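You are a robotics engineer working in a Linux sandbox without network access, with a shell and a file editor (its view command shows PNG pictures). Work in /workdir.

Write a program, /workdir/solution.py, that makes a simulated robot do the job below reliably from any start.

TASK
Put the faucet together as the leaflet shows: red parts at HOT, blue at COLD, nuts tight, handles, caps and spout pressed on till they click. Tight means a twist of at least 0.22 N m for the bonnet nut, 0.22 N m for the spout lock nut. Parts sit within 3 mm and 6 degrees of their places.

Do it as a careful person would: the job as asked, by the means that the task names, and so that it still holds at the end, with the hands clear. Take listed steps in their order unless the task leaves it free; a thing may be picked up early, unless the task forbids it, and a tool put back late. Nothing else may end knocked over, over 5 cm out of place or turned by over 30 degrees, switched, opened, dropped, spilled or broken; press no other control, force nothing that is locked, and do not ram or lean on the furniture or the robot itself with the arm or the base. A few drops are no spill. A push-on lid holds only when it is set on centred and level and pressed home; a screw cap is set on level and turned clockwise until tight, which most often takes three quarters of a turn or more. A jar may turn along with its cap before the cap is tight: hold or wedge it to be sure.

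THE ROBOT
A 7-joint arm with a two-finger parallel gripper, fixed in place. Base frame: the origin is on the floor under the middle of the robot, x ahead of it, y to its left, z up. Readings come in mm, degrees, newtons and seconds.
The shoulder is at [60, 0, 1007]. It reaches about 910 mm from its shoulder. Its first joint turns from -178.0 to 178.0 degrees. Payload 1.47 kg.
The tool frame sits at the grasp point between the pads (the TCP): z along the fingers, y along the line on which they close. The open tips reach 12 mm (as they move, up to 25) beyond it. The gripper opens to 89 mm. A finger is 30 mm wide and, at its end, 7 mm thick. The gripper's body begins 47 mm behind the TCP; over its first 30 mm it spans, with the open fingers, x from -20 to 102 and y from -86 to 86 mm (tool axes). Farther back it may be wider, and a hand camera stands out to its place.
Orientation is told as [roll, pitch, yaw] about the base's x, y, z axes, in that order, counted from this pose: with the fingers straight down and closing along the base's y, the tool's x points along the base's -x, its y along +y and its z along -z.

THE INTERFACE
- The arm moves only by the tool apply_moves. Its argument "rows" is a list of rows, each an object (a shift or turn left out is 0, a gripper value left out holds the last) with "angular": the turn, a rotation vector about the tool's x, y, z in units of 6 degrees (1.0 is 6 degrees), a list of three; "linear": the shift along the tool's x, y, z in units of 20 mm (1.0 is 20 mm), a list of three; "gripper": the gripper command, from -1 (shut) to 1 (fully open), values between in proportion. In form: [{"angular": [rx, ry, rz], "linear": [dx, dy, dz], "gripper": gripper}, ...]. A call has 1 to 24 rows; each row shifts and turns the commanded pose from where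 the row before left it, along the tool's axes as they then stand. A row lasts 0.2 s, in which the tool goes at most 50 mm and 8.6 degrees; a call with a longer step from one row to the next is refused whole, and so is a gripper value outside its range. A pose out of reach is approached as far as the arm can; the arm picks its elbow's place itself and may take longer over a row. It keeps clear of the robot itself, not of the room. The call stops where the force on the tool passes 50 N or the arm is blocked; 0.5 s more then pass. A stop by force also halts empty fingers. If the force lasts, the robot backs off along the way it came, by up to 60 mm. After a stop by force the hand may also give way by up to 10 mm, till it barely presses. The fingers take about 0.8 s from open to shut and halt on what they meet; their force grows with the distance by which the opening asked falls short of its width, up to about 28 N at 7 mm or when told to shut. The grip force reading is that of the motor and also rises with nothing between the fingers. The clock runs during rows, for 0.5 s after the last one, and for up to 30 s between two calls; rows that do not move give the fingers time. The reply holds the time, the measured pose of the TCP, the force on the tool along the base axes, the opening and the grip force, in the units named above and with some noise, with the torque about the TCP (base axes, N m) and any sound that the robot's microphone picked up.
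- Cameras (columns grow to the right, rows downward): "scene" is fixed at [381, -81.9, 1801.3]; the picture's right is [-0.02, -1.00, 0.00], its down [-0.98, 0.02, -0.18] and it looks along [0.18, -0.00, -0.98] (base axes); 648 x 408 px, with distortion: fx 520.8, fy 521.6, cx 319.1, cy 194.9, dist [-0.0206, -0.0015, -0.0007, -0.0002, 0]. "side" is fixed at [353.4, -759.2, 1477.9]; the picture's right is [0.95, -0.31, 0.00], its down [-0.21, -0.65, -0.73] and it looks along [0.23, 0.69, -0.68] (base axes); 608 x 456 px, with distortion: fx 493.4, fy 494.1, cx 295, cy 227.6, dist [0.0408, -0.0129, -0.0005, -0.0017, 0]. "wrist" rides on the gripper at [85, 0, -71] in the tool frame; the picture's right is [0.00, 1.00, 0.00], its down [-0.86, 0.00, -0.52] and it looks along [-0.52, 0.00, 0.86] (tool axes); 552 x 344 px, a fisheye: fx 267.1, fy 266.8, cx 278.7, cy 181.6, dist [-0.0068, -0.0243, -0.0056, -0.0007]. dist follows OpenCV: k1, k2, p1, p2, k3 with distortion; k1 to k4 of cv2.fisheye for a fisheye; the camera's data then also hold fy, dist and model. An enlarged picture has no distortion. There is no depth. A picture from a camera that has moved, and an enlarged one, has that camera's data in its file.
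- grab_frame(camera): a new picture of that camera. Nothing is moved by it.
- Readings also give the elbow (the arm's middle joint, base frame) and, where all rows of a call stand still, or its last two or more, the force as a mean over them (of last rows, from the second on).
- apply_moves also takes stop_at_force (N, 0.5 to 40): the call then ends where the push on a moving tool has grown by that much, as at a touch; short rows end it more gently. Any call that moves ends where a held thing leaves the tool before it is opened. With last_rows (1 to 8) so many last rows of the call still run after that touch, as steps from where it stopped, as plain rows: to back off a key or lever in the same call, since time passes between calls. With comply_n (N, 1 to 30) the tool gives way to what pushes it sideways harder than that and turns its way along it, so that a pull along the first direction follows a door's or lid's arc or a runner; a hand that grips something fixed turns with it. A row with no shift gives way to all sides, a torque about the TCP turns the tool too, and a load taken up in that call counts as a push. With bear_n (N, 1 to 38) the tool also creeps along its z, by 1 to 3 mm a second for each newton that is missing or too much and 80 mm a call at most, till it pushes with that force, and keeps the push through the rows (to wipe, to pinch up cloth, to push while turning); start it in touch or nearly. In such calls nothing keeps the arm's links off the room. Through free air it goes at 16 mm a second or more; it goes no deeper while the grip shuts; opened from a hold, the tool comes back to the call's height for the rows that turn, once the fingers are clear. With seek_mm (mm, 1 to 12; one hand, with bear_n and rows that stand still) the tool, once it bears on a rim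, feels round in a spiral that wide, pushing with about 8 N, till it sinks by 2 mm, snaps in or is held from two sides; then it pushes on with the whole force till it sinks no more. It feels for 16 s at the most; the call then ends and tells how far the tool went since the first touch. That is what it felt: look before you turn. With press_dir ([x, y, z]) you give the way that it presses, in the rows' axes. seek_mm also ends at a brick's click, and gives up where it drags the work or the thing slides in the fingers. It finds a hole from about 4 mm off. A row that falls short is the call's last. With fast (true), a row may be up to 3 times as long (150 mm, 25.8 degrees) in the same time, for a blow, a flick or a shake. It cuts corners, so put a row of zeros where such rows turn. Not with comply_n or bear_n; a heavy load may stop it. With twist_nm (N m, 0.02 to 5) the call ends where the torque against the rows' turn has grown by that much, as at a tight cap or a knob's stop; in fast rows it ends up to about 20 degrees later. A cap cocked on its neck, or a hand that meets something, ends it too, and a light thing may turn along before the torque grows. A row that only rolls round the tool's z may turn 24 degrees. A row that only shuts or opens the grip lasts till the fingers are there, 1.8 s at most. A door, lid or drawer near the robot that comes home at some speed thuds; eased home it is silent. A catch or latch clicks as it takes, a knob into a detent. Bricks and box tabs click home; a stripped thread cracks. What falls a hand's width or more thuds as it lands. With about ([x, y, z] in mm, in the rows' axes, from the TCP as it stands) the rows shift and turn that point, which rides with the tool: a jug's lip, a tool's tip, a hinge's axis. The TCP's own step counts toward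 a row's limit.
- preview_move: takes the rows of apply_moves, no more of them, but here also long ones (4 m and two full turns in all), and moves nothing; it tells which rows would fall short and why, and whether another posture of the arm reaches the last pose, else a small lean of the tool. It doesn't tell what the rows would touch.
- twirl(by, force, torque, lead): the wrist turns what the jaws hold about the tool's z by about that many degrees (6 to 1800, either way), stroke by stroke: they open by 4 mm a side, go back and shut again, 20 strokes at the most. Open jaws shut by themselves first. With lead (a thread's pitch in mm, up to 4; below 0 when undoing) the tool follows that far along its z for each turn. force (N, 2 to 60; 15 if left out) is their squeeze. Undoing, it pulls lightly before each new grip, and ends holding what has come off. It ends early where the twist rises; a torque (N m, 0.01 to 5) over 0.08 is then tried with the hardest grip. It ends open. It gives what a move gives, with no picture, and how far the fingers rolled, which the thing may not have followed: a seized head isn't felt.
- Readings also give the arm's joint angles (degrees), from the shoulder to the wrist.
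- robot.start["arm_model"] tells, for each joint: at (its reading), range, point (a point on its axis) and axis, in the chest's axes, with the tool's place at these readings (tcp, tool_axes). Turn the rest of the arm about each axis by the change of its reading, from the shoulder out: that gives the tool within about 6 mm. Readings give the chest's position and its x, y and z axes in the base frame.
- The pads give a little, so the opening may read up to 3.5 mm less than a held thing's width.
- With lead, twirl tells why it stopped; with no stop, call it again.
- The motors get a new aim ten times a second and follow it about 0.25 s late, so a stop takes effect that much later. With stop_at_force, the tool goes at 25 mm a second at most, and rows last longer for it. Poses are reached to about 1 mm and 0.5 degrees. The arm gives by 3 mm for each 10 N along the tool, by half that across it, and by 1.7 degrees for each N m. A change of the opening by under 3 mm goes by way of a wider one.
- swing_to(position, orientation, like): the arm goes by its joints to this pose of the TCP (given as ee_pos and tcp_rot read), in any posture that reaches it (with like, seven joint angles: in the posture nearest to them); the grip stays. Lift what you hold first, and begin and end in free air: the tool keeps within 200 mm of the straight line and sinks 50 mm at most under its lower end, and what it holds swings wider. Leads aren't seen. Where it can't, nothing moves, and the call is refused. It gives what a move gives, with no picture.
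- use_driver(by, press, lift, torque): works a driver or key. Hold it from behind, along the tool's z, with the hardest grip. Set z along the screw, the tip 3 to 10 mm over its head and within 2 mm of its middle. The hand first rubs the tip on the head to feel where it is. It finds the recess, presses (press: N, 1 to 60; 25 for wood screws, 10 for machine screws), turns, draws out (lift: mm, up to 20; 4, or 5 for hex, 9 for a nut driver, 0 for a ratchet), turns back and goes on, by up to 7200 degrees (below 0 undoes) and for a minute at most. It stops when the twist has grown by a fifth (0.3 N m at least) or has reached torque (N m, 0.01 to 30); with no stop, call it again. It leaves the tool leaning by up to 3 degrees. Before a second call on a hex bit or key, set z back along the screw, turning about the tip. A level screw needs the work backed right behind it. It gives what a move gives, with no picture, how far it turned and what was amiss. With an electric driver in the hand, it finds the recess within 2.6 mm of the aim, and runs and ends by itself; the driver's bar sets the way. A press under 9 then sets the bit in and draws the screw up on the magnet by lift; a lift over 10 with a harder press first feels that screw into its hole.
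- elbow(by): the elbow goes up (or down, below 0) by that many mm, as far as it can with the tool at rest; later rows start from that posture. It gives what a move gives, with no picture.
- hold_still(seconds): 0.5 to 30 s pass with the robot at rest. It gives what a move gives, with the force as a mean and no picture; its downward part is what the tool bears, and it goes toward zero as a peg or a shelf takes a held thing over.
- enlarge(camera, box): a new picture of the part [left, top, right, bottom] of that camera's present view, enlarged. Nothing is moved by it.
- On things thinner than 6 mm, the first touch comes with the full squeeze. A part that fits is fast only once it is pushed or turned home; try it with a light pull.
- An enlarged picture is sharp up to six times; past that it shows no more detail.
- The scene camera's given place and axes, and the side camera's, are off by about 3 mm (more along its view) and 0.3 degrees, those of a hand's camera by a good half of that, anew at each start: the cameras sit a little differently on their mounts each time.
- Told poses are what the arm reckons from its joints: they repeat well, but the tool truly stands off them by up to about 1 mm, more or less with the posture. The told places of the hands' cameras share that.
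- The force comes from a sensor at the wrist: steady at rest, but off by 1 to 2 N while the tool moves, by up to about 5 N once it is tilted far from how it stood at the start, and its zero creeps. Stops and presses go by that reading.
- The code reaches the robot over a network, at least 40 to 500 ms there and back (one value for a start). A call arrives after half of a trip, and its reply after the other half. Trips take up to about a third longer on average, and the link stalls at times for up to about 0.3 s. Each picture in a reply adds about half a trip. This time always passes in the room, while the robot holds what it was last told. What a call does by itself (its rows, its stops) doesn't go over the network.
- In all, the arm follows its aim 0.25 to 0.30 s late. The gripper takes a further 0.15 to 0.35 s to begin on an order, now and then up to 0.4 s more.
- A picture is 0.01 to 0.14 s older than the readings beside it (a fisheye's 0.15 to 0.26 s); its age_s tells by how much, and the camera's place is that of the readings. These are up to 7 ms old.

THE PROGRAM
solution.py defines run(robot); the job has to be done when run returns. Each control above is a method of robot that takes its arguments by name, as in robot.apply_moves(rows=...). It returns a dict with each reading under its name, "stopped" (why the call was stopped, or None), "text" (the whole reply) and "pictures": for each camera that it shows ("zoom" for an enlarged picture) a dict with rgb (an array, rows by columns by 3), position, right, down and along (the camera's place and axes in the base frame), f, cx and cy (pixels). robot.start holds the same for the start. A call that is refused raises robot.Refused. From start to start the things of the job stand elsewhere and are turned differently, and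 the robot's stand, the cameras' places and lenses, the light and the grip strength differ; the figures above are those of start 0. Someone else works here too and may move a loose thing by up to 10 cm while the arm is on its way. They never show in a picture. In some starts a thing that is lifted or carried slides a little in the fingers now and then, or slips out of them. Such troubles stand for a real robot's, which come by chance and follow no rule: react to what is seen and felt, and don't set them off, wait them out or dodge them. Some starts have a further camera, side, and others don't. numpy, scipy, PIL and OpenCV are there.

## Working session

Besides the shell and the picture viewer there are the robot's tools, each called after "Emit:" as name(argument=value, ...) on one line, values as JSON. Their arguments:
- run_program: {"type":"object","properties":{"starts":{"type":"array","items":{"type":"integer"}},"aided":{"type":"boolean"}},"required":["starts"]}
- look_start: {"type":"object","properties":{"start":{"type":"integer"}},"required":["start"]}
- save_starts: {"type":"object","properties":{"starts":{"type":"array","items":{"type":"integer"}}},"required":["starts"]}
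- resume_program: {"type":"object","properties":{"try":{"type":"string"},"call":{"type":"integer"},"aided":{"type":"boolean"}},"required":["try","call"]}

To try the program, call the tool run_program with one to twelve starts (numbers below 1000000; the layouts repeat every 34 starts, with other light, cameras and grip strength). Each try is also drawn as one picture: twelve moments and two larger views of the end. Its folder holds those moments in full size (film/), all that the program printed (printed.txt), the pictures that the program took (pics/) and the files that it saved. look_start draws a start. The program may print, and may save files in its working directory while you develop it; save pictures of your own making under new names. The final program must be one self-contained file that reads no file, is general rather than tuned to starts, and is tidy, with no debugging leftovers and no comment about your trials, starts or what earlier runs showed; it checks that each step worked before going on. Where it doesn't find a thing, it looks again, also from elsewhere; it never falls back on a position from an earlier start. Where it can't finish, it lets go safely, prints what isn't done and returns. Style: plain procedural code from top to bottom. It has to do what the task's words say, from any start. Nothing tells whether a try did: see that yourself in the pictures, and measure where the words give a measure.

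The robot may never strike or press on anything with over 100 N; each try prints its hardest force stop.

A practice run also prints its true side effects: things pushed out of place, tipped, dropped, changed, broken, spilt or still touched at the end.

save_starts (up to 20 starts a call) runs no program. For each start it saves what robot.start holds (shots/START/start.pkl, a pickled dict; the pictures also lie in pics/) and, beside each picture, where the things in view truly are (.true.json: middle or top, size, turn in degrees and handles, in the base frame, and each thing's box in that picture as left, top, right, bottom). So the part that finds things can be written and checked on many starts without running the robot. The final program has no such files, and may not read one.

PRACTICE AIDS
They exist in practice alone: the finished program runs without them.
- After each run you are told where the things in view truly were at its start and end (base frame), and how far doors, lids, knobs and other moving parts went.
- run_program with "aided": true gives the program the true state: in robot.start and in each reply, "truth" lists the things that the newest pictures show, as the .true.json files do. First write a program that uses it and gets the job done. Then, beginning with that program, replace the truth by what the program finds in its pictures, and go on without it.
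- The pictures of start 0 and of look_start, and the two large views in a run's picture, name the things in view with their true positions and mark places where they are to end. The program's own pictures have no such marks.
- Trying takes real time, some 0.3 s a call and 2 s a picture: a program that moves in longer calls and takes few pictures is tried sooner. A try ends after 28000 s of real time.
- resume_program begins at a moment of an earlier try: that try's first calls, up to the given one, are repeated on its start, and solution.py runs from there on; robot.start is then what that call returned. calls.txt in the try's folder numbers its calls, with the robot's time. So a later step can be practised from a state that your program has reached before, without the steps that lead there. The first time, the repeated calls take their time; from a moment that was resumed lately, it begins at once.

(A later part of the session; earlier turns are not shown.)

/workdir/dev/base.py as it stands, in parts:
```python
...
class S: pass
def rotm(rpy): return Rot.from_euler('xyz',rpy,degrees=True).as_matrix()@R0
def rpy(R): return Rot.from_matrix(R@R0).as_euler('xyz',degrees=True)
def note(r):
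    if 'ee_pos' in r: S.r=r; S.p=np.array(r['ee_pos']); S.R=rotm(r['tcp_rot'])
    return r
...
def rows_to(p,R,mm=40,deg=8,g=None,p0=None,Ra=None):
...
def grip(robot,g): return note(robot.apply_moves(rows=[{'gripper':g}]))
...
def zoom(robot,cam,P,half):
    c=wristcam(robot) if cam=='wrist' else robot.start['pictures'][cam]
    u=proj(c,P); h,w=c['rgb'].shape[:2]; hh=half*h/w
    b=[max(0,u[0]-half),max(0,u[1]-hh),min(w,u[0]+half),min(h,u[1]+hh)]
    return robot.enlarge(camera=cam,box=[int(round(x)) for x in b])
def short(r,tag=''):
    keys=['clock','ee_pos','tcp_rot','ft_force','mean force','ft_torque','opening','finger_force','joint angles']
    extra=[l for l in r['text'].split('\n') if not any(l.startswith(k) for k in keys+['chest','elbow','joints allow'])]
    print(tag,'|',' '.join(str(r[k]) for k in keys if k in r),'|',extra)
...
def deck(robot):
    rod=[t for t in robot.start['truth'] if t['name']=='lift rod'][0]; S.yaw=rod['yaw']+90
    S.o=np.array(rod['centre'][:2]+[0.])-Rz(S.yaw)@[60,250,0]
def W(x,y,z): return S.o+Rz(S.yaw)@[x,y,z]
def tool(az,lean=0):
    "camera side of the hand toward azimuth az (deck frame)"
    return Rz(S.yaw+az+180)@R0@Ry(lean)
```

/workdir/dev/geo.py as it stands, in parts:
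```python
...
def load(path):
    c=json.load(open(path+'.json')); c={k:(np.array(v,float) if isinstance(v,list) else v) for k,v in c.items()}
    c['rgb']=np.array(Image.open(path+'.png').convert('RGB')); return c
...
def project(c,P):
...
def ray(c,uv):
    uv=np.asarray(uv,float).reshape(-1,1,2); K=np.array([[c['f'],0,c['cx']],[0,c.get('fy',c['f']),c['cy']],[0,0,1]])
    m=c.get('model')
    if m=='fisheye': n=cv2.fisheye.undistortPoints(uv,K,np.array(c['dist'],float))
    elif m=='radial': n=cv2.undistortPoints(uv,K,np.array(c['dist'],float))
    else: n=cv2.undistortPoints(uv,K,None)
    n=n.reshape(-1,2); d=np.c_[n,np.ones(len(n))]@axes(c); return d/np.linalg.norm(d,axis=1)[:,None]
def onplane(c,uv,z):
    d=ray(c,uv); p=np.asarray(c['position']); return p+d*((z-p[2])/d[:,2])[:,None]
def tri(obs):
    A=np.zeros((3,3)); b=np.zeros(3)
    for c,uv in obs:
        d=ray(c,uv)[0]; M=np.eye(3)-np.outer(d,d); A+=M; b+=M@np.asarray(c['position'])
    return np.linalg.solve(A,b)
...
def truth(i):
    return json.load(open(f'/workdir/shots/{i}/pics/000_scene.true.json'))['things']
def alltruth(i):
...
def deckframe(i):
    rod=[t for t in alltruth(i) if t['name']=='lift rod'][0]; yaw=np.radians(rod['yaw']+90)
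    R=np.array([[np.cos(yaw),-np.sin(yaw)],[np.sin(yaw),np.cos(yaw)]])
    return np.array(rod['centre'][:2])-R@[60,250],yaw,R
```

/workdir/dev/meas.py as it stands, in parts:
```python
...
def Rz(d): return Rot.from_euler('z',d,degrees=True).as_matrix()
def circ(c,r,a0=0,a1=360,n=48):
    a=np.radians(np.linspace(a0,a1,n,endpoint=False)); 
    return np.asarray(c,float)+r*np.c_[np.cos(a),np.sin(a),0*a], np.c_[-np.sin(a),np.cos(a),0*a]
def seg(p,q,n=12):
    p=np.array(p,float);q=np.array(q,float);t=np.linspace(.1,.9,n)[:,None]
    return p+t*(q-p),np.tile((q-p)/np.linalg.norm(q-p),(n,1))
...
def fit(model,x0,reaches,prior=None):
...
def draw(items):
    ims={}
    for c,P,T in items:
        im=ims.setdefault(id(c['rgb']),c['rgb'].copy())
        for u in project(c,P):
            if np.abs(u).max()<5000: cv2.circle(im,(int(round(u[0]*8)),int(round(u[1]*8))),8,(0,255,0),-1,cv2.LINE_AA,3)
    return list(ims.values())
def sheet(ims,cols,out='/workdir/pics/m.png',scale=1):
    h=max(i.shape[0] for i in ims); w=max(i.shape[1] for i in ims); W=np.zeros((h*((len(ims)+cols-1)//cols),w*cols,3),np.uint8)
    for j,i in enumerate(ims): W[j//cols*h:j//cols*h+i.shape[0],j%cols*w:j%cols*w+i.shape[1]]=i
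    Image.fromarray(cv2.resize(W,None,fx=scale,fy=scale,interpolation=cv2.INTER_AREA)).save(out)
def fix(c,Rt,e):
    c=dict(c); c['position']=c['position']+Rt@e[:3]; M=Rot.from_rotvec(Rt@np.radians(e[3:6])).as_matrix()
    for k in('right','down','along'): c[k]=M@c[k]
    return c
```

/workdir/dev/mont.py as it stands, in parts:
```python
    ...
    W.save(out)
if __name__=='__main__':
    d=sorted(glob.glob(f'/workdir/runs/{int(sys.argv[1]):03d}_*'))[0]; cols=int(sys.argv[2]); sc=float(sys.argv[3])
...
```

View /workdir/pics/m.png

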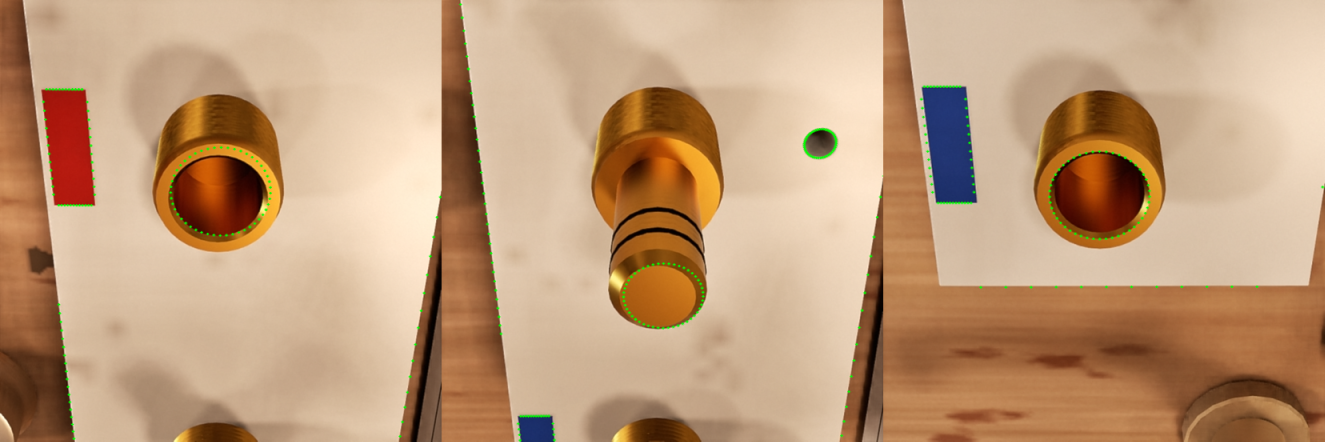

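```bash
cd /workdir; cat >> dev/base.py <<'E'
def sync(): S.cp=S.p.copy(); S.cR=S.R.copy()
def mv(robot,p,R=None,mm=40,deg=8,g=None,settle=0,**k):
    R=S.cR if R is None else R
    rows=rows_to(p,R,mm,deg,g,S.cp,S.cR)+[{}]*settle
    S.cp=np.array(p,float); S.cR=R
    for i in range(0,len(rows),24):
        r=note(robot.apply_moves(rows=rows[i:i+24],**k))
        if r['stopped'] or 'out of reach' in r['text']: sync(); break
    return r
def swing(robot,p,R,j7):
    az=np.degrees(np.arctan2(p[1],p[0]-60))
    r=note(robot.swing_to(position=list(p),orientation=list(rpy(R)),like=[az,10,0,100,0,70,j7])); S.cp=np.array(p,float); S.cR=R
    return r
def opening(mm): return float(np.clip(mm/44.4-1,-1,1))
def tip(o): return -29.5+np.sqrt(55**2-(o/2-8)**2)
E
cat > solution.py <<'E'
exec(open('/workdir/dev/base.py').read())
def run(robot):
    note(robot.start); deck(robot)
    swing(robot,W(-150,0,1000),tool(90),-90)
    for az,ys,z in ((90,(101.6,0,-101.6),880),(90,(0,),980),(140,(0,),980),(140,(101.6,0,-101.6),880),(0,(0,),980),(-90,(0,),980),(-90,(101.6,0,-101.6),880)):
        for y in ys:
            mv(robot,W(0 if az else -40,y,z),tool(az),settle=3)
            zoom(robot,'wrist',W(0,y,815),110 if z<900 else 150); print('V',S.r['ee_pos'],S.r['tcp_rot'])
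    mv(robot,W(0,50,900),g=-1)
    for x,y,z in ((0,50,800),(0,-50,800),(0,0,860),(0,101.6,824),(-130,-130,740)):
        mv(robot,W(x,y,900)); mv(robot,W(x,y,z+32))
        mv(robot,W(x,y,z+15),mm=2,stop_at_force=2); r=note(robot.hold_still(seconds=1)); print('touch',x,y,S.p[2]-tip(0),r['mean force'])
        mv(robot,W(x,y,900))
E
```

```text
(no output)
```

Emit:
run_program(starts=[13], aided=true)

```text
start 13: the program ran to its end; ended at 72 s after 53 calls; force stops 1, the hardest at 50 N; side effects: none; picture: runs/006_start13/film.png
truly, at the start (base frame, mm): base ring middle [294.0, 242.0, 744.0], turned -59.0 degrees; base ring middle [441.0, 181.0, 744.0], turned 21.0 degrees; base ring middle [576.0, -16.0, 744.0], turned 178.0 degrees; red cartridge middle [396.0, 280.0, 771.0], turned 57.0 degrees; tall trim bell middle [405.0, 433.0, 757.0], turned -54.0 degrees; blue cartridge middle [326.0, 372.0, 771.0], turned 111.0 degrees; tall trim bell middle [517.0, 46.0, 757.0], turned 54.0 degrees; low spout collar middle [509.0, 227.0, 751.0], turned -42.0 degrees; lift rod middle [421.0, 534.0, 805.0], turned -45.0 degrees; bonnet nut middle [372.0, 217.0, 751.0], turned 30.0 degrees; cross handle middle [264.0, 410.0, 753.0], turned -58.0 degrees; red index cap middle [426.0, 338.0, 747.0], turned -148.0 degrees; bonnet nut middle [475.0, 110.0, 751.0], turned -44.0 degrees; cross handle middle [573.0, 107.0, 753.0], turned -53.0 degrees; blue index cap middle [523.0, 141.0, 747.0], turned -111.0 degrees; spout lock nut middle [454.0, 267.0, 746.0], turned -45.0 degrees
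truly, at the end (base frame, mm): base ring middle [294.0, 242.0, 744.0], turned -59.0 degrees; base ring middle [441.0, 181.0, 744.0], turned 21.0 degrees; base ring middle [576.0, -16.0, 744.0], turned 178.0 degrees; red cartridge middle [396.0, 280.0, 771.0], turned 57.0 degrees; tall trim bell middle [405.0, 433.0, 757.0], turned -54.0 degrees; blue cartridge middle [326.0, 372.0, 771.0], turned 111.0 degrees; tall trim bell middle [517.0, 46.0, 757.0], turned 54.0 degrees; low spout collar middle [509.0, 227.0, 751.0], turned -42.0 degrees; lift rod middle [421.0, 534.0, 805.0], turned -45.0 degrees; bonnet nut middle [372.0, 217.0, 751.0], turned 30.0 degrees; cross handle middle [264.0, 410.0, 753.0], turned -58.0 degrees; red index cap middle [426.0, 338.0, 747.0], turned -148.0 degrees; bonnet nut middle [475.0, 110.0, 751.0], turned -44.0 degrees; cross handle middle [573.0, 107.0, 753.0], turned -55.0 degrees; blue index cap middle [523.0, 141.0, 747.0], turned -111.0 degrees; spout lock nut middle [454.0, 267.0, 746.0], turned -45.0 degrees
V [483.6, 386.3, 879.9] [0.0, -0.2, -44.9]
V [555.4, 314.9, 879.6] [-0.1, -0.2, -44.9]
V [627.2, 242.8, 879.8] [0.0, -0.2, -44.9]
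V [555.6, 314.7, 979.8] [0.0, -0.2, -44.9]
V [556.0, 314.4, 980.0] [0.0, -0.2, 5.1]
V [483.6, 386.5, 879.9] [0.0, -0.1, 5.1]
V [555.3, 314.7, 880.5] [0.0, -0.1, 5.1]
V [627.9, 242.9, 880.1] [0.0, -0.1, 5.1]
V [527.1, 286.6, 980.6] [0.1, -0.2, -135.1]
V [555.8, 314.9, 980.5] [0.0, -0.1, 134.9]
V [484.2, 386.8, 881.0] [0.0, -0.1, 134.9]
V [555.7, 314.7, 880.6] [0.0, -0.1, 134.9]
V [627.9, 242.7, 880.4] [0.0, -0.1, 134.9]
touch 0 50 797.6849285583488 [0.09, -0.26, 0.12]
touch 0 -50 797.6849285583488 [-0.04, -0.16, 0.18]
touch 0 0 857.5849285583488 [-0.13, -0.27, 0.19]
touch 0 101.6 822.0849285583488 [-0.08, -0.26, 0.2]
touch -130 -130 761.5849285583488 [-0.48, -0.51, 0.82]
```

```bash
cd /workdir; cat > dev/m1.py <<'E'
import sys,glob,re; sys.path.insert(0,'/workdir/dev')
from meas import *
from base import rotm
fs=sorted(glob.glob('runs/006_start13/pics/*zoom.png'))
ps=[eval(l[2:].replace('] [','],[')) for l in open('runs/006_start13/printed.txt') if l.startswith('V')]
V=[(load(f[:-4]),rotm(p[1])) for f,p in zip(fs,ps)]
names='ex ey ez rx ry rz ox oy oz yaw lx0 lx1 ly lw front back end hx hr vy vz vr pz pr'.split()
x0=[-1,-.8,-2,-.2,.2,0]+[553.4,314.8,798,45,-40.5,-30.5,101.6,15,-42,54,141,38,3.6,101.6,24,11,60,6.6]
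def model(x,full=True,V=V):
    d=dict(zip(names,x)); R=Rz(d['yaw']); o=x[6:9]; L=[]
    for s in(1,-1):
        y0,y1=s*d['ly']-d['lw'],s*d['ly']+d['lw']; a,b=d['lx0'],d['lx1']
        L+=[seg([a,y0,0],[a,y1,0]),seg([b,y0,0],[b,y1,0]),seg([a,y0,0],[b,y0,0]),seg([a,y1,0],[b,y1,0])]
        L+=[seg([-40,s*d['end'],0],[50,s*d['end'],0])]
        if full: L+=[circ([0,s*d['vy'],d['vz']],d['vr'])]
    L+=[seg([d['front'],-70,0],[d['front'],70,0],40),seg([d['back'],-140,0],[d['back'],140,0],40),circ([d['hx'],0,0],d['hr'])]
    if full: L+=[circ([0,0,d['pz']],d['pr'])]
    P=np.vstack([l[0] for l in L])@R.T+o; T=np.vstack([l[1] for l in L])@R.T
    return [(fix(c,Rt,x[:6]),P,T) for c,Rt in V]
pr=np.r_[[.3]*3,[3]*3,[0.001]*18]; pr[8]=1000
x,r=fit(lambda x:model(x,False),x0,[8,4,3],pr); print(r,dict(zip(names,x.round(2).tolist())))
x,r=fit(model,x,[4,3,2],pr); print(r,dict(zip(names,x.round(2).tolist())))
np.save('dev/cal13.npy',x)
for v,p in zip(V,ps):
    def m1(y):
        z=x.copy(); z[6:10]+=y; return model(z,True,[v])
    y,r=fit(m1,np.zeros(4),[5,3,2]); print(p,y.round(2),round(r,2))
# per-view free poses for the dimensions
def m2(y):
    out=[]
    for i,v in enumerate(V):
        z=x.copy(); z[10:]=y[:14]; z[:6]+=y[14+6*i:20+6*i]; out+=model(z,True,[v])
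    return out
y,r=fit(m2,np.r_[x[10:],np.zeros(6*len(V))],[3,2],np.r_[[.001]*14,[1,1,1,5,5,5]*len(V)]); print(r,dict(zip(names[10:],y.round(2).tolist()))); print(y[14:].reshape(-1,6).round(2))
sheet(draw(m2(y))[4:7],3,scale=.8)
E
python3 dev/m1.py
```

```text
0.28449402622205217 {'ex': -1.07, 'ey': 0.33, 'ez': -0.61, 'rx': 0.01, 'ry': -0.13, 'rz': 0.0, 'ox': 553.48, 'oy': 314.89, 'oz': 798.0, 'yaw': 45.04, 'lx0': -40.02, 'lx1': -30.18, 'ly': 101.59, 'lw': 14.9, 'front': -42.0, 'back': 53.92, 'end': 141.0, 'hx': 37.78, 'hr': 3.64, 'vy': 101.6, 'vz': 24.0, 'vr': 11.0, 'pz': 60.0, 'pr': 6.6}
0.3220704039450183 {'ex': -0.97, 'ey': 0.31, 'ez': -0.77, 'rx': 0.0, 'ry': -0.14, 'rz': 0.0, 'ox': 553.38, 'oy': 314.71, 'oz': 798.0, 'yaw': 45.02, 'lx0': -39.84, 'lx1': -30.0, 'ly': 101.69, 'lw': 14.91, 'front': -41.86, 'back': 54.18, 'end': 141.85, 'hx': 38.01, 'hr': 3.65, 'vy': 101.59, 'vz': 24.19, 'vr': 10.37, 'pz': 60.07, 'pr': 6.57}
([483.6, 386.3, 879.9], [0.0, -0.2, -44.9]) [ 0.07 -0.08 -0.08  0.03] 0.18
([555.4, 314.9, 879.6], [-0.1, -0.2, -44.9]) [ 0.08 -0.07 -0.2  -0.  ] 0.24
([627.2, 242.8, 879.8], [0.0, -0.2, -44.9]) [-0.04 -0.18  0.09  0.12] 0.2
([555.6, 314.7, 979.8], [0.0, -0.2, -44.9]) [0.06 0.16 0.02 0.01] 0.13
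([556.0, 314.4, 980.0], [0.0, -0.2, 5.1]) [-0.01  0.05 -0.06 -0.03] 0.2
([483.6, 386.5, 879.9], [0.0, -0.1, 5.1]) [ 0.22  0.04 -0.25  0.  ] 0.2
([555.3, 314.7, 880.5], [0.0, -0.1, 5.1]) [-0.1  -0.24  0.03  0.01] 0.17
([627.9, 242.9, 880.1], [0.0, -0.1, 5.1]) [ 0.12 -0.06 -0.14  0.  ] 0.16
([527.1, 286.6, 980.6], [0.1, -0.2, -135.1]) [-0.17  0.28 -0.38  0.02] 0.19
([555.8, 314.9, 980.5], [0.0, -0.1, 134.9]) [-0.21  0.27  0.1  -0.01] 0.16
([484.2, 386.8, 881.0], [0.0, -0.1, 134.9]) [-0.1  -1.02  0.38 -0.24] 0.21
([555.7, 314.7, 880.6], [0.0, -0.1, 134.9]) [ 0.19 -0.12  0.36  0.06] 0.33
([627.9, 242.7, 880.4], [0.0, -0.1, 134.9]) [ 0.3  -0.35  0.6  -0.04] 0.21
0.14127413246962772 {'lx0': -39.8, 'lx1': -29.95, 'ly': 101.7, 'lw': 14.94, 'front': -41.74, 'back': 54.25, 'end': 141.9, 'hx': 38.09, 'hr': 3.64, 'vy': 101.66, 'vz': 23.94, 'vr': 10.4, 'pz': 60.18, 'pr': 6.54}
[[ 0.45 -0.72  0.32 -0.31 -0.1   0.02]
 [-0.02 -0.21 -0.13 -0.11  0.01  0.01]
 [ 0.21 -0.65  0.02 -0.24 -0.   -0.  ]
 [ 0.34 -0.62  0.08 -0.12 -0.09  0.  ]
 [ 0.32  0.11 -0.02  0.03 -0.07 -0.02]
 [ 0.74  0.07  0.58 -0.01 -0.26  0.04]
 [-0.16  0.44  0.18  0.07 -0.05  0.01]
 [ 0.53  0.14  0.27  0.03 -0.19  0.02]
 [-0.08 -0.24 -0.33 -0.12  0.01  0.01]
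 [-0.26  0.33 -0.27  0.08  0.14  0.  ]
 [-0.79  0.25 -0.06  0.24  0.15  0.03]
 [-0.72  0.15 -0.14  0.07  0.24  0.  ]
 [-0.61  0.36  0.25  0.23  0.13 -0.05]]
```

View /workdir/pics/m.png

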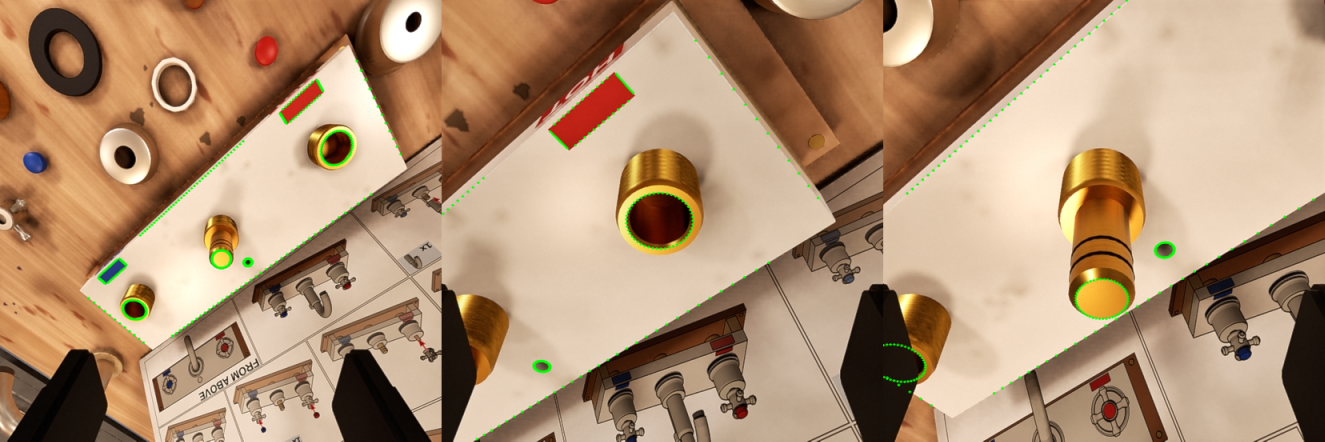

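```bash
cd /workdir; cat > dev/m2.py <<'E'
import sys,glob,re; sys.path.insert(0,'/workdir/dev')
from meas import *
from base import rotm
e=np.load('dev/cal13.npy'); Rt=rotm([0,0,-45])
def L(n,R=Rt): return fix(load(f'runs/005_start13/pics/{n:03d}_zoom'),R,e[:6])
# arcs are relative to the direction toward the camera
J={'ring':(6,[294,242],[(14.8,8,0,360,1),(27,8,120,240,1)]),
'bell':(9,[405,433],[(5,35,0,360,1),(21.5,34,-50,50,0),(26,0.5,-60,60,0)]),
'cart':(14,[326,372],[(2.8,62,0,360,1),(9,32,100,260,0),(9,22,-60,60,0),(9,5,-60,60,0),(9,0,-60,60,1),(4,60.7,-60,60,0)]),
'collar':(19,[509,227],[(9.3,22,0,360,1),(21.5,21,-50,50,0),(26,0.5,-60,60,0)]),
'nut':(27,[372,217],[(5,22,0,360,1),(17,21,-50,50,0),(18,0,-60,60,1)]),
'handle':(32,[264,410],[(4.6,26,0,360,1),(9.5,26,100,260,1),(11,0,20,70,1)]),
'cap':(37,[426,338],[(9,12.5,110,250,0),(9,6,-60,60,0)]),
'lock':(42,[454,267],[(14.4,12,-60,60,1),(17.8,11.5,110,250,0),(14.4,0,120,240,0),(18,0,-60,60,1)])}
ims=[]
for name,(n,c0,C) in J.items():
    c=L(n); az=np.degrees(np.arctan2(c['position'][1]-c0[1],c['position'][0]-c0[0]))
    x0=np.r_[c0,[v for k in C for v in k[:2]]]; pr=np.r_[.01,.01,[v for k in C for v in (.01,100 if k[4] else .05)]]
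    def model(x,m=99):
        l=[circ([x[0],x[1],740+x[3+2*i]],x[2+2*i],az+k[2],az+k[3]) for i,k in enumerate(C[:m])]
        return [(c,np.vstack([a for a,b in l]),np.vstack([b for a,b in l]))]
    x,r=fit(lambda x:model(x,1),x0,[25,12,5,3],pr); x0[:4]=x[:4]
    x,r=fit(model,x0,[14,8,4,3],pr); print(name,x[:2].round(1),x[2:].reshape(-1,2).round(2).tolist(),round(r,2)); ims+=draw(model(x))
sheet(ims,4,scale=.62)
E
python3 dev/m2.py
```

```text
ring [292. 242.] [[15.04, 8.77], [26.6, 8.0]] 0.21
bell [405.4 432.6] [[5.34, 35.0], [22.03, 34.35], [26.08, -0.26]] 0.08
cart [324.  372.1] [[2.8, 62.0], [8.7, 31.77], [8.75, 24.02], [8.77, 6.15], [8.31, 0.0], [3.98, 60.76]] 0.25
collar [507.9 227. ] [[9.31, 22.0], [21.95, 21.52], [26.54, 2.49]] 0.15
nut [371.3 216.4] [[5.0, 21.0], [17.67, 20.42], [18.04, -0.0]] 0.1
handle [261.8 409. ] [[5.15, 26.0], [10.5, 26.0], [11.98, -0.0]] 0.12
cap [424.8 338.4] [[8.64, 12.84], [8.75, 5.65]] 0.11
lock [452.7 267.3] [[14.58, 12.0], [17.45, 12.4], [14.53, 0.96], [17.33, 0.0]] 0.26
```

View /workdir/pics/m.png

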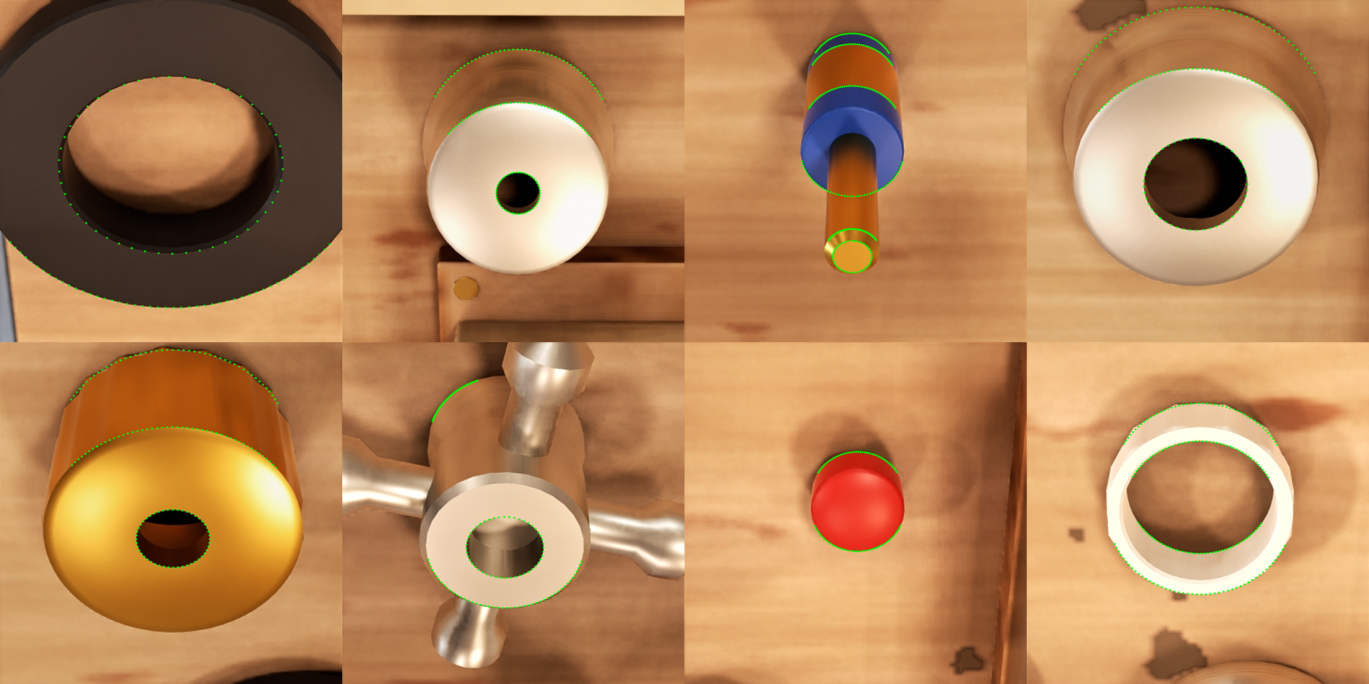

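```bash
cd /workdir; cat > dev/m3.py <<'E'
import sys,glob,re; sys.path.insert(0,'/workdir/dev')
from meas import *
from base import rotm
e=np.load('dev/cal13.npy'); Rt=rotm([0,0,-45]); o=np.array([553.4,314.7,0]); R=Rz(45)
def L(n,Rr=Rt): return fix(load(f'runs/005_start13/pics/{n:03d}_zoom'),Rr,e[:6])
def D(P): return ((np.asarray(P)-o)@R).round(1)
def plane(c,p0,a,b,ar,br,res,step=20):
    B,A=np.meshgrid(np.arange(br[1],br[0],-res),np.arange(ar[0],ar[1],res),indexing='ij')
    P=(np.array(p0)+A[...,None]*np.array(a)+B[...,None]*np.array(b))@R.T+o
    uv=project(c,P).astype(np.float32); im=cv2.remap(c['rgb'],uv[...,0],uv[...,1],cv2.INTER_CUBIC)
    for v in range(ar[0],ar[1],step): u=int((v-ar[0])/res); cv2.line(im,(u,0),(u,9999),(0,255,0),1); cv2.putText(im,str(v),(u,10),0,.35,(0,0,255))
    for v in range(br[0],br[1],step): u=int((br[1]-v)/res); cv2.line(im,(0,u),(9999,u),(0,255,0),1); cv2.putText(im,str(v),(0,u),0,.35,(0,0,255))
    return im
if __name__=='__main__':
    a,b=L(58),L(60); s=load('runs/004_start13/pics/063_zoom'); sc=load('runs/004_start13/pics/064_zoom')
    ims=[plane(c,[0,-250,0],[1,0,0],[0,0,1],(-80,80),(720,920),.42) for c in (a,s)]
    ims.append(plane(b,[0,0,748],[1,0,0],[0,1,0],(-80,80),(-320,-180),.42))
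    ims.append(plane(L(22),[0,0,764],[1,0,0],[0,1,0],(-80,100),(180,300),.42))
    sheet(ims,4)
    r0='runs/002_start0/pics/'; A=load(r0+'004_zoom'); B=load(r0+'012_zoom')
    def D0(P): return (np.asarray(P)-[716,-121.6,0]).round(1)
    for n,u,v in (('rod top',(218,54),(377,49)),('tower FL',(220,145),(327,181)),('tower FR',(292,143),(349,206)),('tower BR',(291,83),(408,192)),('rack FL',(216,376),(122,243)),('rack FR',(309,374),(147,278)),('rack BR',(307,101),(410,230)),('leaf BL',(347,102),(430,282)),('board FL',(441,333),(237,377))):
        print(n,D0(tri([(A,u),(B,v)])))
    c1=load('shots/1/pics/000_scene'); 
    for i in (9,): Image.fromarray(np.hstack([load(f'shots/{i}/pics/000_side')['rgb'],np.pad(load(f'shots/{i}/pics/000_scene')['rgb'],((0,48),(0,0),(0,0)))])).save('pics/m1.png')
E
python3 dev/m3.py
```

```text
rod top [ 59.3 248.9 869. ]
tower FL [ 47.1 267.3 779.7]
tower FR [ 43.3 229.1 790.5]
tower BR [ 75.5 229.6 791.4]
rack FL [-67.2 270.9 762.5]
rack FR [-70.3 222.  775.8]
rack BR [ 75.6 225.3 769.5]
leaf BL [ 83.1 208.9 745.8]
board FL [-44.3 159.2 753.5]
```

View /workdir/pics/m.png

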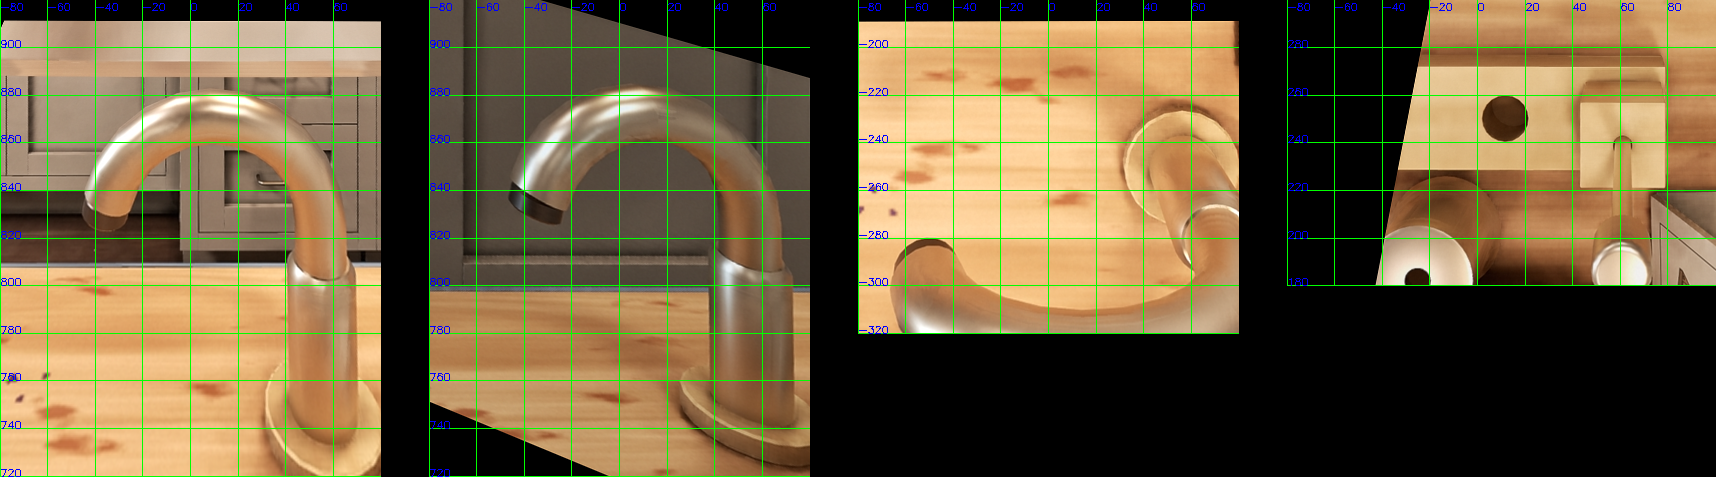

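View /workdir/pics/m1.png

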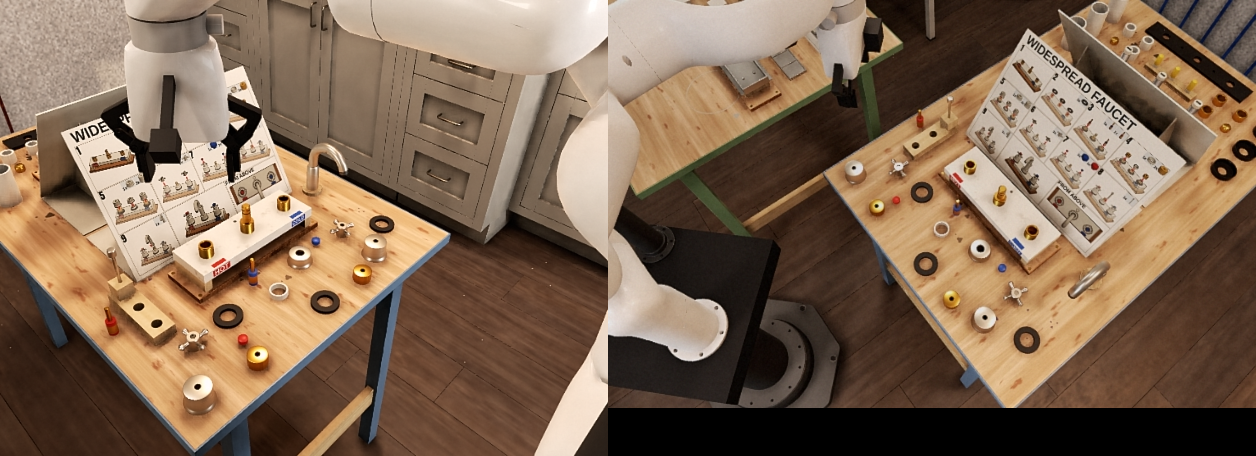

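```bash
cd /workdir; python3 - <<'E'
import sys; sys.path.insert(0,'dev')
from meas import *
a=load('shots/9/pics/000_side'); b=load('shots/9/pics/000_scene'); o,yaw,R=deckframe(9)
def D(P): return np.r_[R.T@(P[:2]-o),P[2]].round(0)
for n,u,v in (('TL',(61,132),(1025-608,29)),('TR',(243,67),(1186-608,161)),('BL',(135,280),(967-608,133)),('tabFL',(192,448),(824-608,174)),('tabFR',(451,234),(1021-608,420))):
    print(n,D(tri([(a,u),(b,v)])), D(onplane(a,u,740)[0]))
print(D(onplane(b,(1088-608,256),742)[0]))
from m3 import *
a,b=L(58),L(60)
for y in (-244,-250,-256):
  for c,pts in ((a,[(187,282),(393,252),(304,435)]),(b,[(149,247),(447,232)])):
    p=(c['position']-o)@R; d=ray(c,pts)@R; print(y,(p+d*((y-p[1])/d[:,1])[:,None]).round(1).tolist())
E
```

```text
TL [ 233.  211. 1000.] [739.  35. 740.]
TR [ 243. -214.  995.] [ 727. -617.  740.]
BL [ 96. 208. 731.] [ 95. 213. 740.]
tabFL [-258.  336.  725.] [-257.  342.  740.]
tabFR [-250. -375.  706.] [-265. -334.  740.]
[  88. -220.  742.]
-244 [[-35.3, -244.0, 827.6], [53.2, -244.0, 812.4], [10.6, -244.0, 884.1]]
-244 [[-35.8, -244.0, 828.0], [53.0, -244.0, 817.3]]
-250 [[-36.4, -250.0, 823.3], [54.9, -250.0, 807.6], [10.9, -250.0, 881.5]]
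-250 [[-38.0, -250.0, 815.6], [56.2, -250.0, 804.2]]
-256 [[-37.5, -256.0, 819.0], [56.5, -256.0, 802.9], [11.2, -256.0, 878.9]]
-256 [[-40.3, -256.0, 803.1], [59.4, -256.0, 791.0]]
```

```bash
mkdir -p /workdir/src; cd /workdir; cat > dev/exp_core.py <<'E'
exec(open('/workdir/dev/base.py').read())
import glob
def boxpts(lo,hi,step):
    ax=[np.linspace(a,b,max(2,int(np.ceil((b-a)/step))+1)) for a,b in zip(lo,hi)]
    G=np.stack(np.meshgrid(*ax,indexing='ij'),-1).reshape(-1,3)
    return G[(np.isclose(G,lo)|np.isclose(G,hi)).any(1)]
def T(robot,name,k=0):
    return [t for t in S.truth if t['name']==name][k]
def DD(P): return Rz(-S.yaw)@(np.array(P)-S.o)
def pos(robot,name,k=0): return DD(np.array(T(robot,name,k)['centre'])+[-1,0,0])
def dz(): return DD(S.p).round(1)
def servo(robot,P,n=4):
    for i in range(n):
        e=P-S.p
        if np.hypot(e[0],e[1])<0.35: break
        mv(robot,S.cp+[e[0]*.8,e[1]*.8,0],settle=1)
def pick(robot,c,width,tips,az,extra=12,safe=930):
    mv(robot,[S.cp[0],S.cp[1],safe]); z=740+tips+tip(width)
    mv(robot,W(c[0],c[1],safe),tool(az),g=opening(width+extra))
    mv(robot,W(c[0],c[1],z+6),settle=1); servo(robot,W(c[0],c[1],z+6)); mv(robot,S.cp-[0,0,6],mm=6,settle=1)
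    short(grip(robot,-1),'grip'); S.below=S.p[2]-740
    short(mv(robot,S.cp+[0,0,40],mm=20,settle=3),'lift')
    zoom(robot,'wrist',S.p+[0,0,-15],110)
    mv(robot,[S.cp[0],S.cp[1],safe])
def above(robot,x,y,zb,az,safe=930):
    mv(robot,W(x,y,max(safe,zb+S.below+5)),tool(az)); mv(robot,W(x,y,zb+S.below+3),mm=25,settle=1); servo(robot,W(x,y,zb+S.below+3))
    print(' above',dz())
def down(robot,zb,f=5,mm=3):
    r=mv(robot,[S.cp[0],S.cp[1],zb+S.below],mm=mm,stop_at_force=f); short(r,'down'); print('   bottom at',round(S.p[2]-S.below,1),dz())
def letgo(robot,w,safe=930):
    grip(robot,opening(w+10)); mv(robot,[S.cp[0],S.cp[1],safe],mm=25)
def begin(robot):
    note(robot.start); sync(); S.yaw=45; S.o=np.array([553.4,314.8,0])
    import json
    S.truth=json.load(open('/workdir/shots/13/pics/000_scene.true.json'))['things']
def report(robot,names):
    r=robot.grab_frame(camera='side')
    for t in r.get('truth',[]):
        if t['name'] in names: print('   T',t['name'],DD(t['centre']).round(1),t['foot_top_z'],t['yaw'],t['tilt'])
E
cat > solution.py <<'E'
exec(open('/workdir/dev/exp_core.py').read())
def run(robot):
    begin(robot)
    swing(robot,W(-150,0,1000),tool(90),-90)
    for k,y,az,top in ((0,101.6,0,822),(1,0,90,858),(2,-101.6,90,822)):
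        pick(robot,pos(robot,'base ring',k),54,1,az)
        above(robot,0,y,top,90); down(robot,795); letgo(robot,54)
    for n,y in (('red cartridge',101.6),('blue cartridge',-101.6)):
        pick(robot,pos(robot,n),8,38,90,20)
        above(robot,0,y,822,90); down(robot,785); letgo(robot,12)
    report(robot,['base ring','red cartridge','blue cartridge'])
    pick(robot,pos(robot,'bonnet nut',0),36,6,90)
    above(robot,0,101.6,858,90); down(robot,805)
    zoom(robot,'wrist',W(0,101.6,820),110)
    report(robot,['bonnet nut'])
E
```

```text
(no output)
```

Emit:
run_program(starts=[13], aided=true)

```text
start 13: the program ran to its end; ended at 152 s after 112 calls; force stops 0; side effects: faucet nut hot is still touched; picture: runs/007_start13/film.png
truly, at the start (base frame, mm): base ring middle [294.0, 242.0, 744.0], turned -59.0 degrees; base ring middle [441.0, 181.0, 744.0], turned 21.0 degrees; base ring middle [576.0, -16.0, 744.0], turned 178.0 degrees; red cartridge middle [396.0, 280.0, 771.0], turned 57.0 degrees; tall trim bell middle [405.0, 433.0, 757.0], turned -54.0 degrees; blue cartridge middle [326.0, 372.0, 771.0], turned 111.0 degrees; tall trim bell middle [517.0, 46.0, 757.0], turned 54.0 degrees; low spout collar middle [509.0, 227.0, 751.0], turned -42.0 degrees; lift rod middle [421.0, 534.0, 805.0], turned -45.0 degrees; bonnet nut middle [372.0, 217.0, 751.0], turned 30.0 degrees; cross handle middle [264.0, 410.0, 753.0], turned -58.0 degrees; red index cap middle [426.0, 338.0, 747.0], turned -148.0 degrees; bonnet nut middle [475.0, 110.0, 751.0], turned -44.0 degrees; cross handle middle [573.0, 107.0, 753.0], turned -53.0 degrees; blue index cap middle [523.0, 141.0, 747.0], turned -111.0 degrees; spout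 lock nut middle [454.0, 267.0, 746.0], turned -45.0 degrees
truly, at the end (base frame, mm): base ring middle [482.0, 386.0, 802.0], turned 31.0 degrees; base ring middle [555.0, 315.0, 802.0], turned 22.0 degrees; base ring middle [626.0, 243.0, 802.0], turned 179.0 degrees; red cartridge middle [483.0, 386.0, 829.0], turned 57.0 degrees; tall trim bell middle [405.0, 433.0, 757.0], turned -54.0 degrees; blue cartridge middle [626.0, 243.0, 829.0], turned 111.0 degrees; tall trim bell middle [517.0, 46.0, 757.0], turned 54.0 degrees; low spout collar middle [509.0, 227.0, 751.0], turned -42.0 degrees; lift rod middle [421.0, 534.0, 805.0], turned -45.0 degrees; bonnet nut middle [483.0, 387.0, 827.0], turned 30.0 degrees; cross handle middle [264.0, 410.0, 753.0], turned -58.0 degrees; red index cap middle [426.0, 338.0, 747.0], turned -148.0 degrees; bonnet nut middle [475.0, 110.0, 751.0], turned -44.0 degrees; cross handle middle [573.0, 107.0, 753.0], turned -53.0 degrees; blue index cap middle [523.0, 141.0, 747.0], turned -111.0 degrees; spout lock nut middle [454.0, 267.0, 746.0], turned -45.0 degrees
35.2, -90.1] | []
lift | 94.5 [395.6, 280.1, 843.7] [0.0, 0.1, -45.2] [0.4, -0.4, -0.3] [0.14, -0.59, -0.14] [0.07, 0.06, 0.0] 8.0 22.4 [15.8, 5.0, 24.0, 133.7, -2.9, 41.7, -92.9] | []
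 above [-5.000e-01  1.010e+02  8.897e+02]
down | 105.5 [482.4, 386.3, 862.1] [0.3, 0.0, -45.2] [0.8, 0.0, 0.9] [0.09, -0.01, 0.0] 8.0 22.3 [22.1, 27.4, 23.6, 100.6, -13.1, 54.4, -83.8] | ["stopped in row 12: the force on the tool changed by as much as was asked; the commanded pose now lies on the row's line, as far along as the tool got"]
   bottom at 797.9 [4.000e-01 1.008e+02 8.621e+02]
grip | 116.4 [324.4, 371.7, 803.5] [-0.4, -0.1, -44.9] [0.2, -0.4, 0.0] [0.17, -0.54, 0.01] [0.06, 0.04, -0.01] 8.0 22.0 [25.4, 14.8, 29.1, 130.5, -11.8, 37.5, -72.0] | []
lift | 118.0 [324.6, 372.1, 843.9] [-0.4, -0.1, -44.9] [0.3, -0.4, -0.4] [0.09, -0.59, -0.21] [0.06, 0.04, -0.01] 8.0 22.0 [23.8, 9.3, 31.1, 129.1, -7.0, 43.6, -75.4] | []
 above [  -0.  -101.8  888.5]
down | 126.9 [625.9, 243.2, 861.6] [-0.1, -0.1, -44.8] [0.7, 0.4, 0.9] [0.06, -0.04, 0.0] 8.0 21.8 [9.6, 35.3, 17.8, 87.2, -12.0, 59.5, -104.7] | ["stopped in row 12: the force on the tool changed by as much as was asked; the commanded pose now lies on the row's line, as far along as the tool got"]
   bottom at 798.1 [ 6.000e-01 -1.019e+02  8.616e+02]
   T base ring [-1.000e-01  1.008e+02  8.020e+02] [798.0, 806.0] 31.0 0
   T base ring [  1.3  -1.  802. ] [798.0, 806.0] 22.0 0
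   T base ring [ 6.000e-01 -1.021e+02  8.020e+02] [798.0, 806.0] 179.0 0
   T red cartridge [6.000e-01 1.001e+02 8.290e+02] [798.0, 860.0] 57.0 0
   T blue cartridge [ 6.000e-01 -1.021e+02  8.290e+02] [798.0, 860.0] 111.0 0
grip | 140.7 [371.1, 217.1, 771.2] [-0.3, -0.1, -44.9] [0.3, 0.0, 0.4] [0.21, -0.14, 0.22] [0.02, 0.02, 0.0] 34.8 21.7 [9.1, 7.1, 24.9, 147.5, -7.0, 26.5, -95.1] | []
lift | 142.3 [370.7, 217.0, 811.1] [-0.3, -0.1, -44.9] [0.2, -0.2, -0.7] [0.07, -0.5, -0.5] [0.04, 0.03, -0.01] 34.8 21.5 [8.5, -0.5, 26.5, 146.9, 0.2, 33.9, -100.3] | []
 above [-1.000e-01  1.018e+02  8.918e+02]
down | 151.9 [482.8, 387.4, 848.0] [0.1, -0.1, -44.8] [2.4, 1.5, -0.3] [0.06, 0.03, -0.01] 34.8 22.6 [19.7, 29.6, 26.6, 100.8, -16.2, 53.4, -82.1] | ["stopped in row 18: the force on the tool changed by as much as was asked; the commanded pose now lies on the row's line, as far along as the tool got"]
   bottom at 816.8 [  1.4 101.3 848. ]
   T bonnet nut [  1.3 100.8 827. ] [816.0, 838.0] 30.0 0
   T bonnet nut [-200.3  -89.4  751. ] [740.0, 762.0] -44.0 0
```

```bash
cd /workdir; echo "np.set_printoptions(suppress=True,linewidth=200)" >> dev/base.py; tail -4 runs/007*/calls.txt; cat > solution.py <<'E'
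exec(open('/workdir/dev/exp_core.py').read())
def run(robot):
    note(robot.grab_frame(camera='side')); note(robot.hold_still(seconds=0.5)); sync(); S.yaw=45; S.o=np.array([553.4,314.8,0])
    for k in range(8):
        r=note(robot.twirl(by=360,force=15,torque=0.3,lead=1.5)); short(r,'twirl'); 
        report(robot,['bonnet nut'])
        if r['stopped']: break
    zoom(robot,'wrist',W(0,101.6,820),110)
E
```

```text
109 147.7 s apply_moves
110 151.9 s apply_moves
111 152.0 s enlarge
112 152.1 s grab_frame
```

Emit:
resume_program(try="007_start13", call=110, aided=true)

```text
start 13: the program crashed; ended at 246 s after 10 calls; force stops 0; side effects: none; picture: runs/008_start13/film.png
truly, at the start (base frame, mm): base ring middle [294.0, 242.0, 744.0], turned -59.0 degrees; base ring middle [441.0, 181.0, 744.0], turned 21.0 degrees; base ring middle [576.0, -16.0, 744.0], turned 178.0 degrees; red cartridge middle [396.0, 280.0, 771.0], turned 57.0 degrees; tall trim bell middle [405.0, 433.0, 757.0], turned -54.0 degrees; blue cartridge middle [326.0, 372.0, 771.0], turned 111.0 degrees; tall trim bell middle [517.0, 46.0, 757.0], turned 54.0 degrees; low spout collar middle [509.0, 227.0, 751.0], turned -42.0 degrees; lift rod middle [421.0, 534.0, 805.0], turned -45.0 degrees; bonnet nut middle [372.0, 217.0, 751.0], turned 30.0 degrees; cross handle middle [264.0, 410.0, 753.0], turned -58.0 degrees; red index cap middle [426.0, 338.0, 747.0], turned -148.0 degrees; bonnet nut middle [475.0, 110.0, 751.0], turned -44.0 degrees; cross handle middle [573.0, 107.0, 753.0], turned -53.0 degrees; blue index cap middle [523.0, 141.0, 747.0], turned -111.0 degrees; spout lock nut middle [454.0, 267.0, 746.0], turned -45.0 degrees
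truly, at the end (base frame, mm): base ring middle [482.0, 386.0, 802.0], turned 31.0 degrees; base ring middle [555.0, 315.0, 802.0], turned 22.0 degrees; base ring middle [626.0, 243.0, 802.0], turned 179.0 degrees; red cartridge middle [483.0, 386.0, 829.0], turned 57.0 degrees; tall trim bell middle [405.0, 433.0, 757.0], turned -54.0 degrees; blue cartridge middle [626.0, 243.0, 829.0], turned 111.0 degrees; tall trim bell middle [517.0, 46.0, 757.0], turned 54.0 degrees; low spout collar middle [509.0, 227.0, 751.0], turned -42.0 degrees; lift rod middle [421.0, 534.0, 805.0], turned -45.0 degrees; bonnet nut middle [483.0, 387.0, 823.0], turned 14.0 degrees; cross handle middle [264.0, 410.0, 753.0], turned -58.0 degrees; red index cap middle [426.0, 338.0, 747.0], turned -148.0 degrees; bonnet nut middle [475.0, 110.0, 751.0], turned -44.0 degrees; cross handle middle [573.0, 107.0, 753.0], turned -53.0 degrees; blue index cap middle [523.0, 141.0, 747.0], turned -111.0 degrees; spout lock nut middle [454.0, 267.0, 746.0], turned -45.0 degrees
twirl | 173.0 [483.1, 387.3, 846.3] [0.3, -0.3, 134.3] [0.1, -0.5, 0.0] [0.01, -0.47, -0.01] [0.07, 0.03, -0.01] 52.5 0.0 [50.1, 27.6, -8.9, 100.6, 5.5, 52.5, 84.4] | ['fingers rolled: 360.0', 'strokes: 3']
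   T bonnet nut [  1.3 100.8 826. ] [815.0, 837.0] 29.0 0
   T bonnet nut [-200.3  -89.4  751. ] [740.0, 762.0] -44.0 0
twirl | 202.9 [483.7, 386.7, 845.3] [1.0, -0.4, 134.8] [-0.3, -0.6, 0.0] [-0.43, -0.77, 0.01] [0.1, -0.04, -0.01] 52.5 0.0 [49.0, 28.1, -7.9, 99.7, 5.1, 53.5, 84.2] | ['fingers rolled: 360.0', 'strokes: 4']
   T bonnet nut [  1.3 100.8 824. ] [813.0, 835.0] 30.0 0
   T bonnet nut [-200.3  -89.4  751. ] [740.0, 762.0] -44.0 0
twirl | 232.4 [483.7, 386.9, 843.8] [1.1, -0.4, 134.4] [-0.2, -0.6, -0.1] [-0.33, -0.81, -0.07] [0.09, -0.03, -0.01] 53.2 0.0 [49.1, 28.4, -8.0, 99.6, 5.2, 53.5, 84.5] | ['fingers rolled: 360.0', 'strokes: 4']
   T bonnet nut [  1.3 100.8 823. ] [812.0, 834.0] 29.0 0
   T bonnet nut [-200.3  -89.4  751. ] [740.0, 762.0] -44.0 0
twirl | 246.2 [483.7, 386.2, 843.9] [0.5, -0.2, 118.1] [-0.7, -0.5, -0.1] [-0.79, -0.22, -0.08] [0.07, -0.09, -0.02] 52.5 0.0 [51.3, 28.0, -10.5, 100.6, 6.6, 52.4, 99.8] | ['fingers rolled: 10.0', 'strokes: 2', 'stopped: the twist at the wrist rose to the torque asked for']
   T bonnet nut [  1.3 100.8 823. ] [812.0, 834.0] 14.0 0
   T bonnet nut [-200.3  -89.4  751. ] [740.0, 762.0] -44.0 0
Traceback (most recent call last):
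  File "solution.py", line 8, in run
    zoom(robot,'wrist',W(0,101.6,820),110)
    ~~~~^^^^^^^^^^^^^^^^^^^^^^^^^^^^^^^^^^
  File "<string>", line 45, in zoom
  File "<string>", line 39, in wristcam
KeyError: 'wrist'
```

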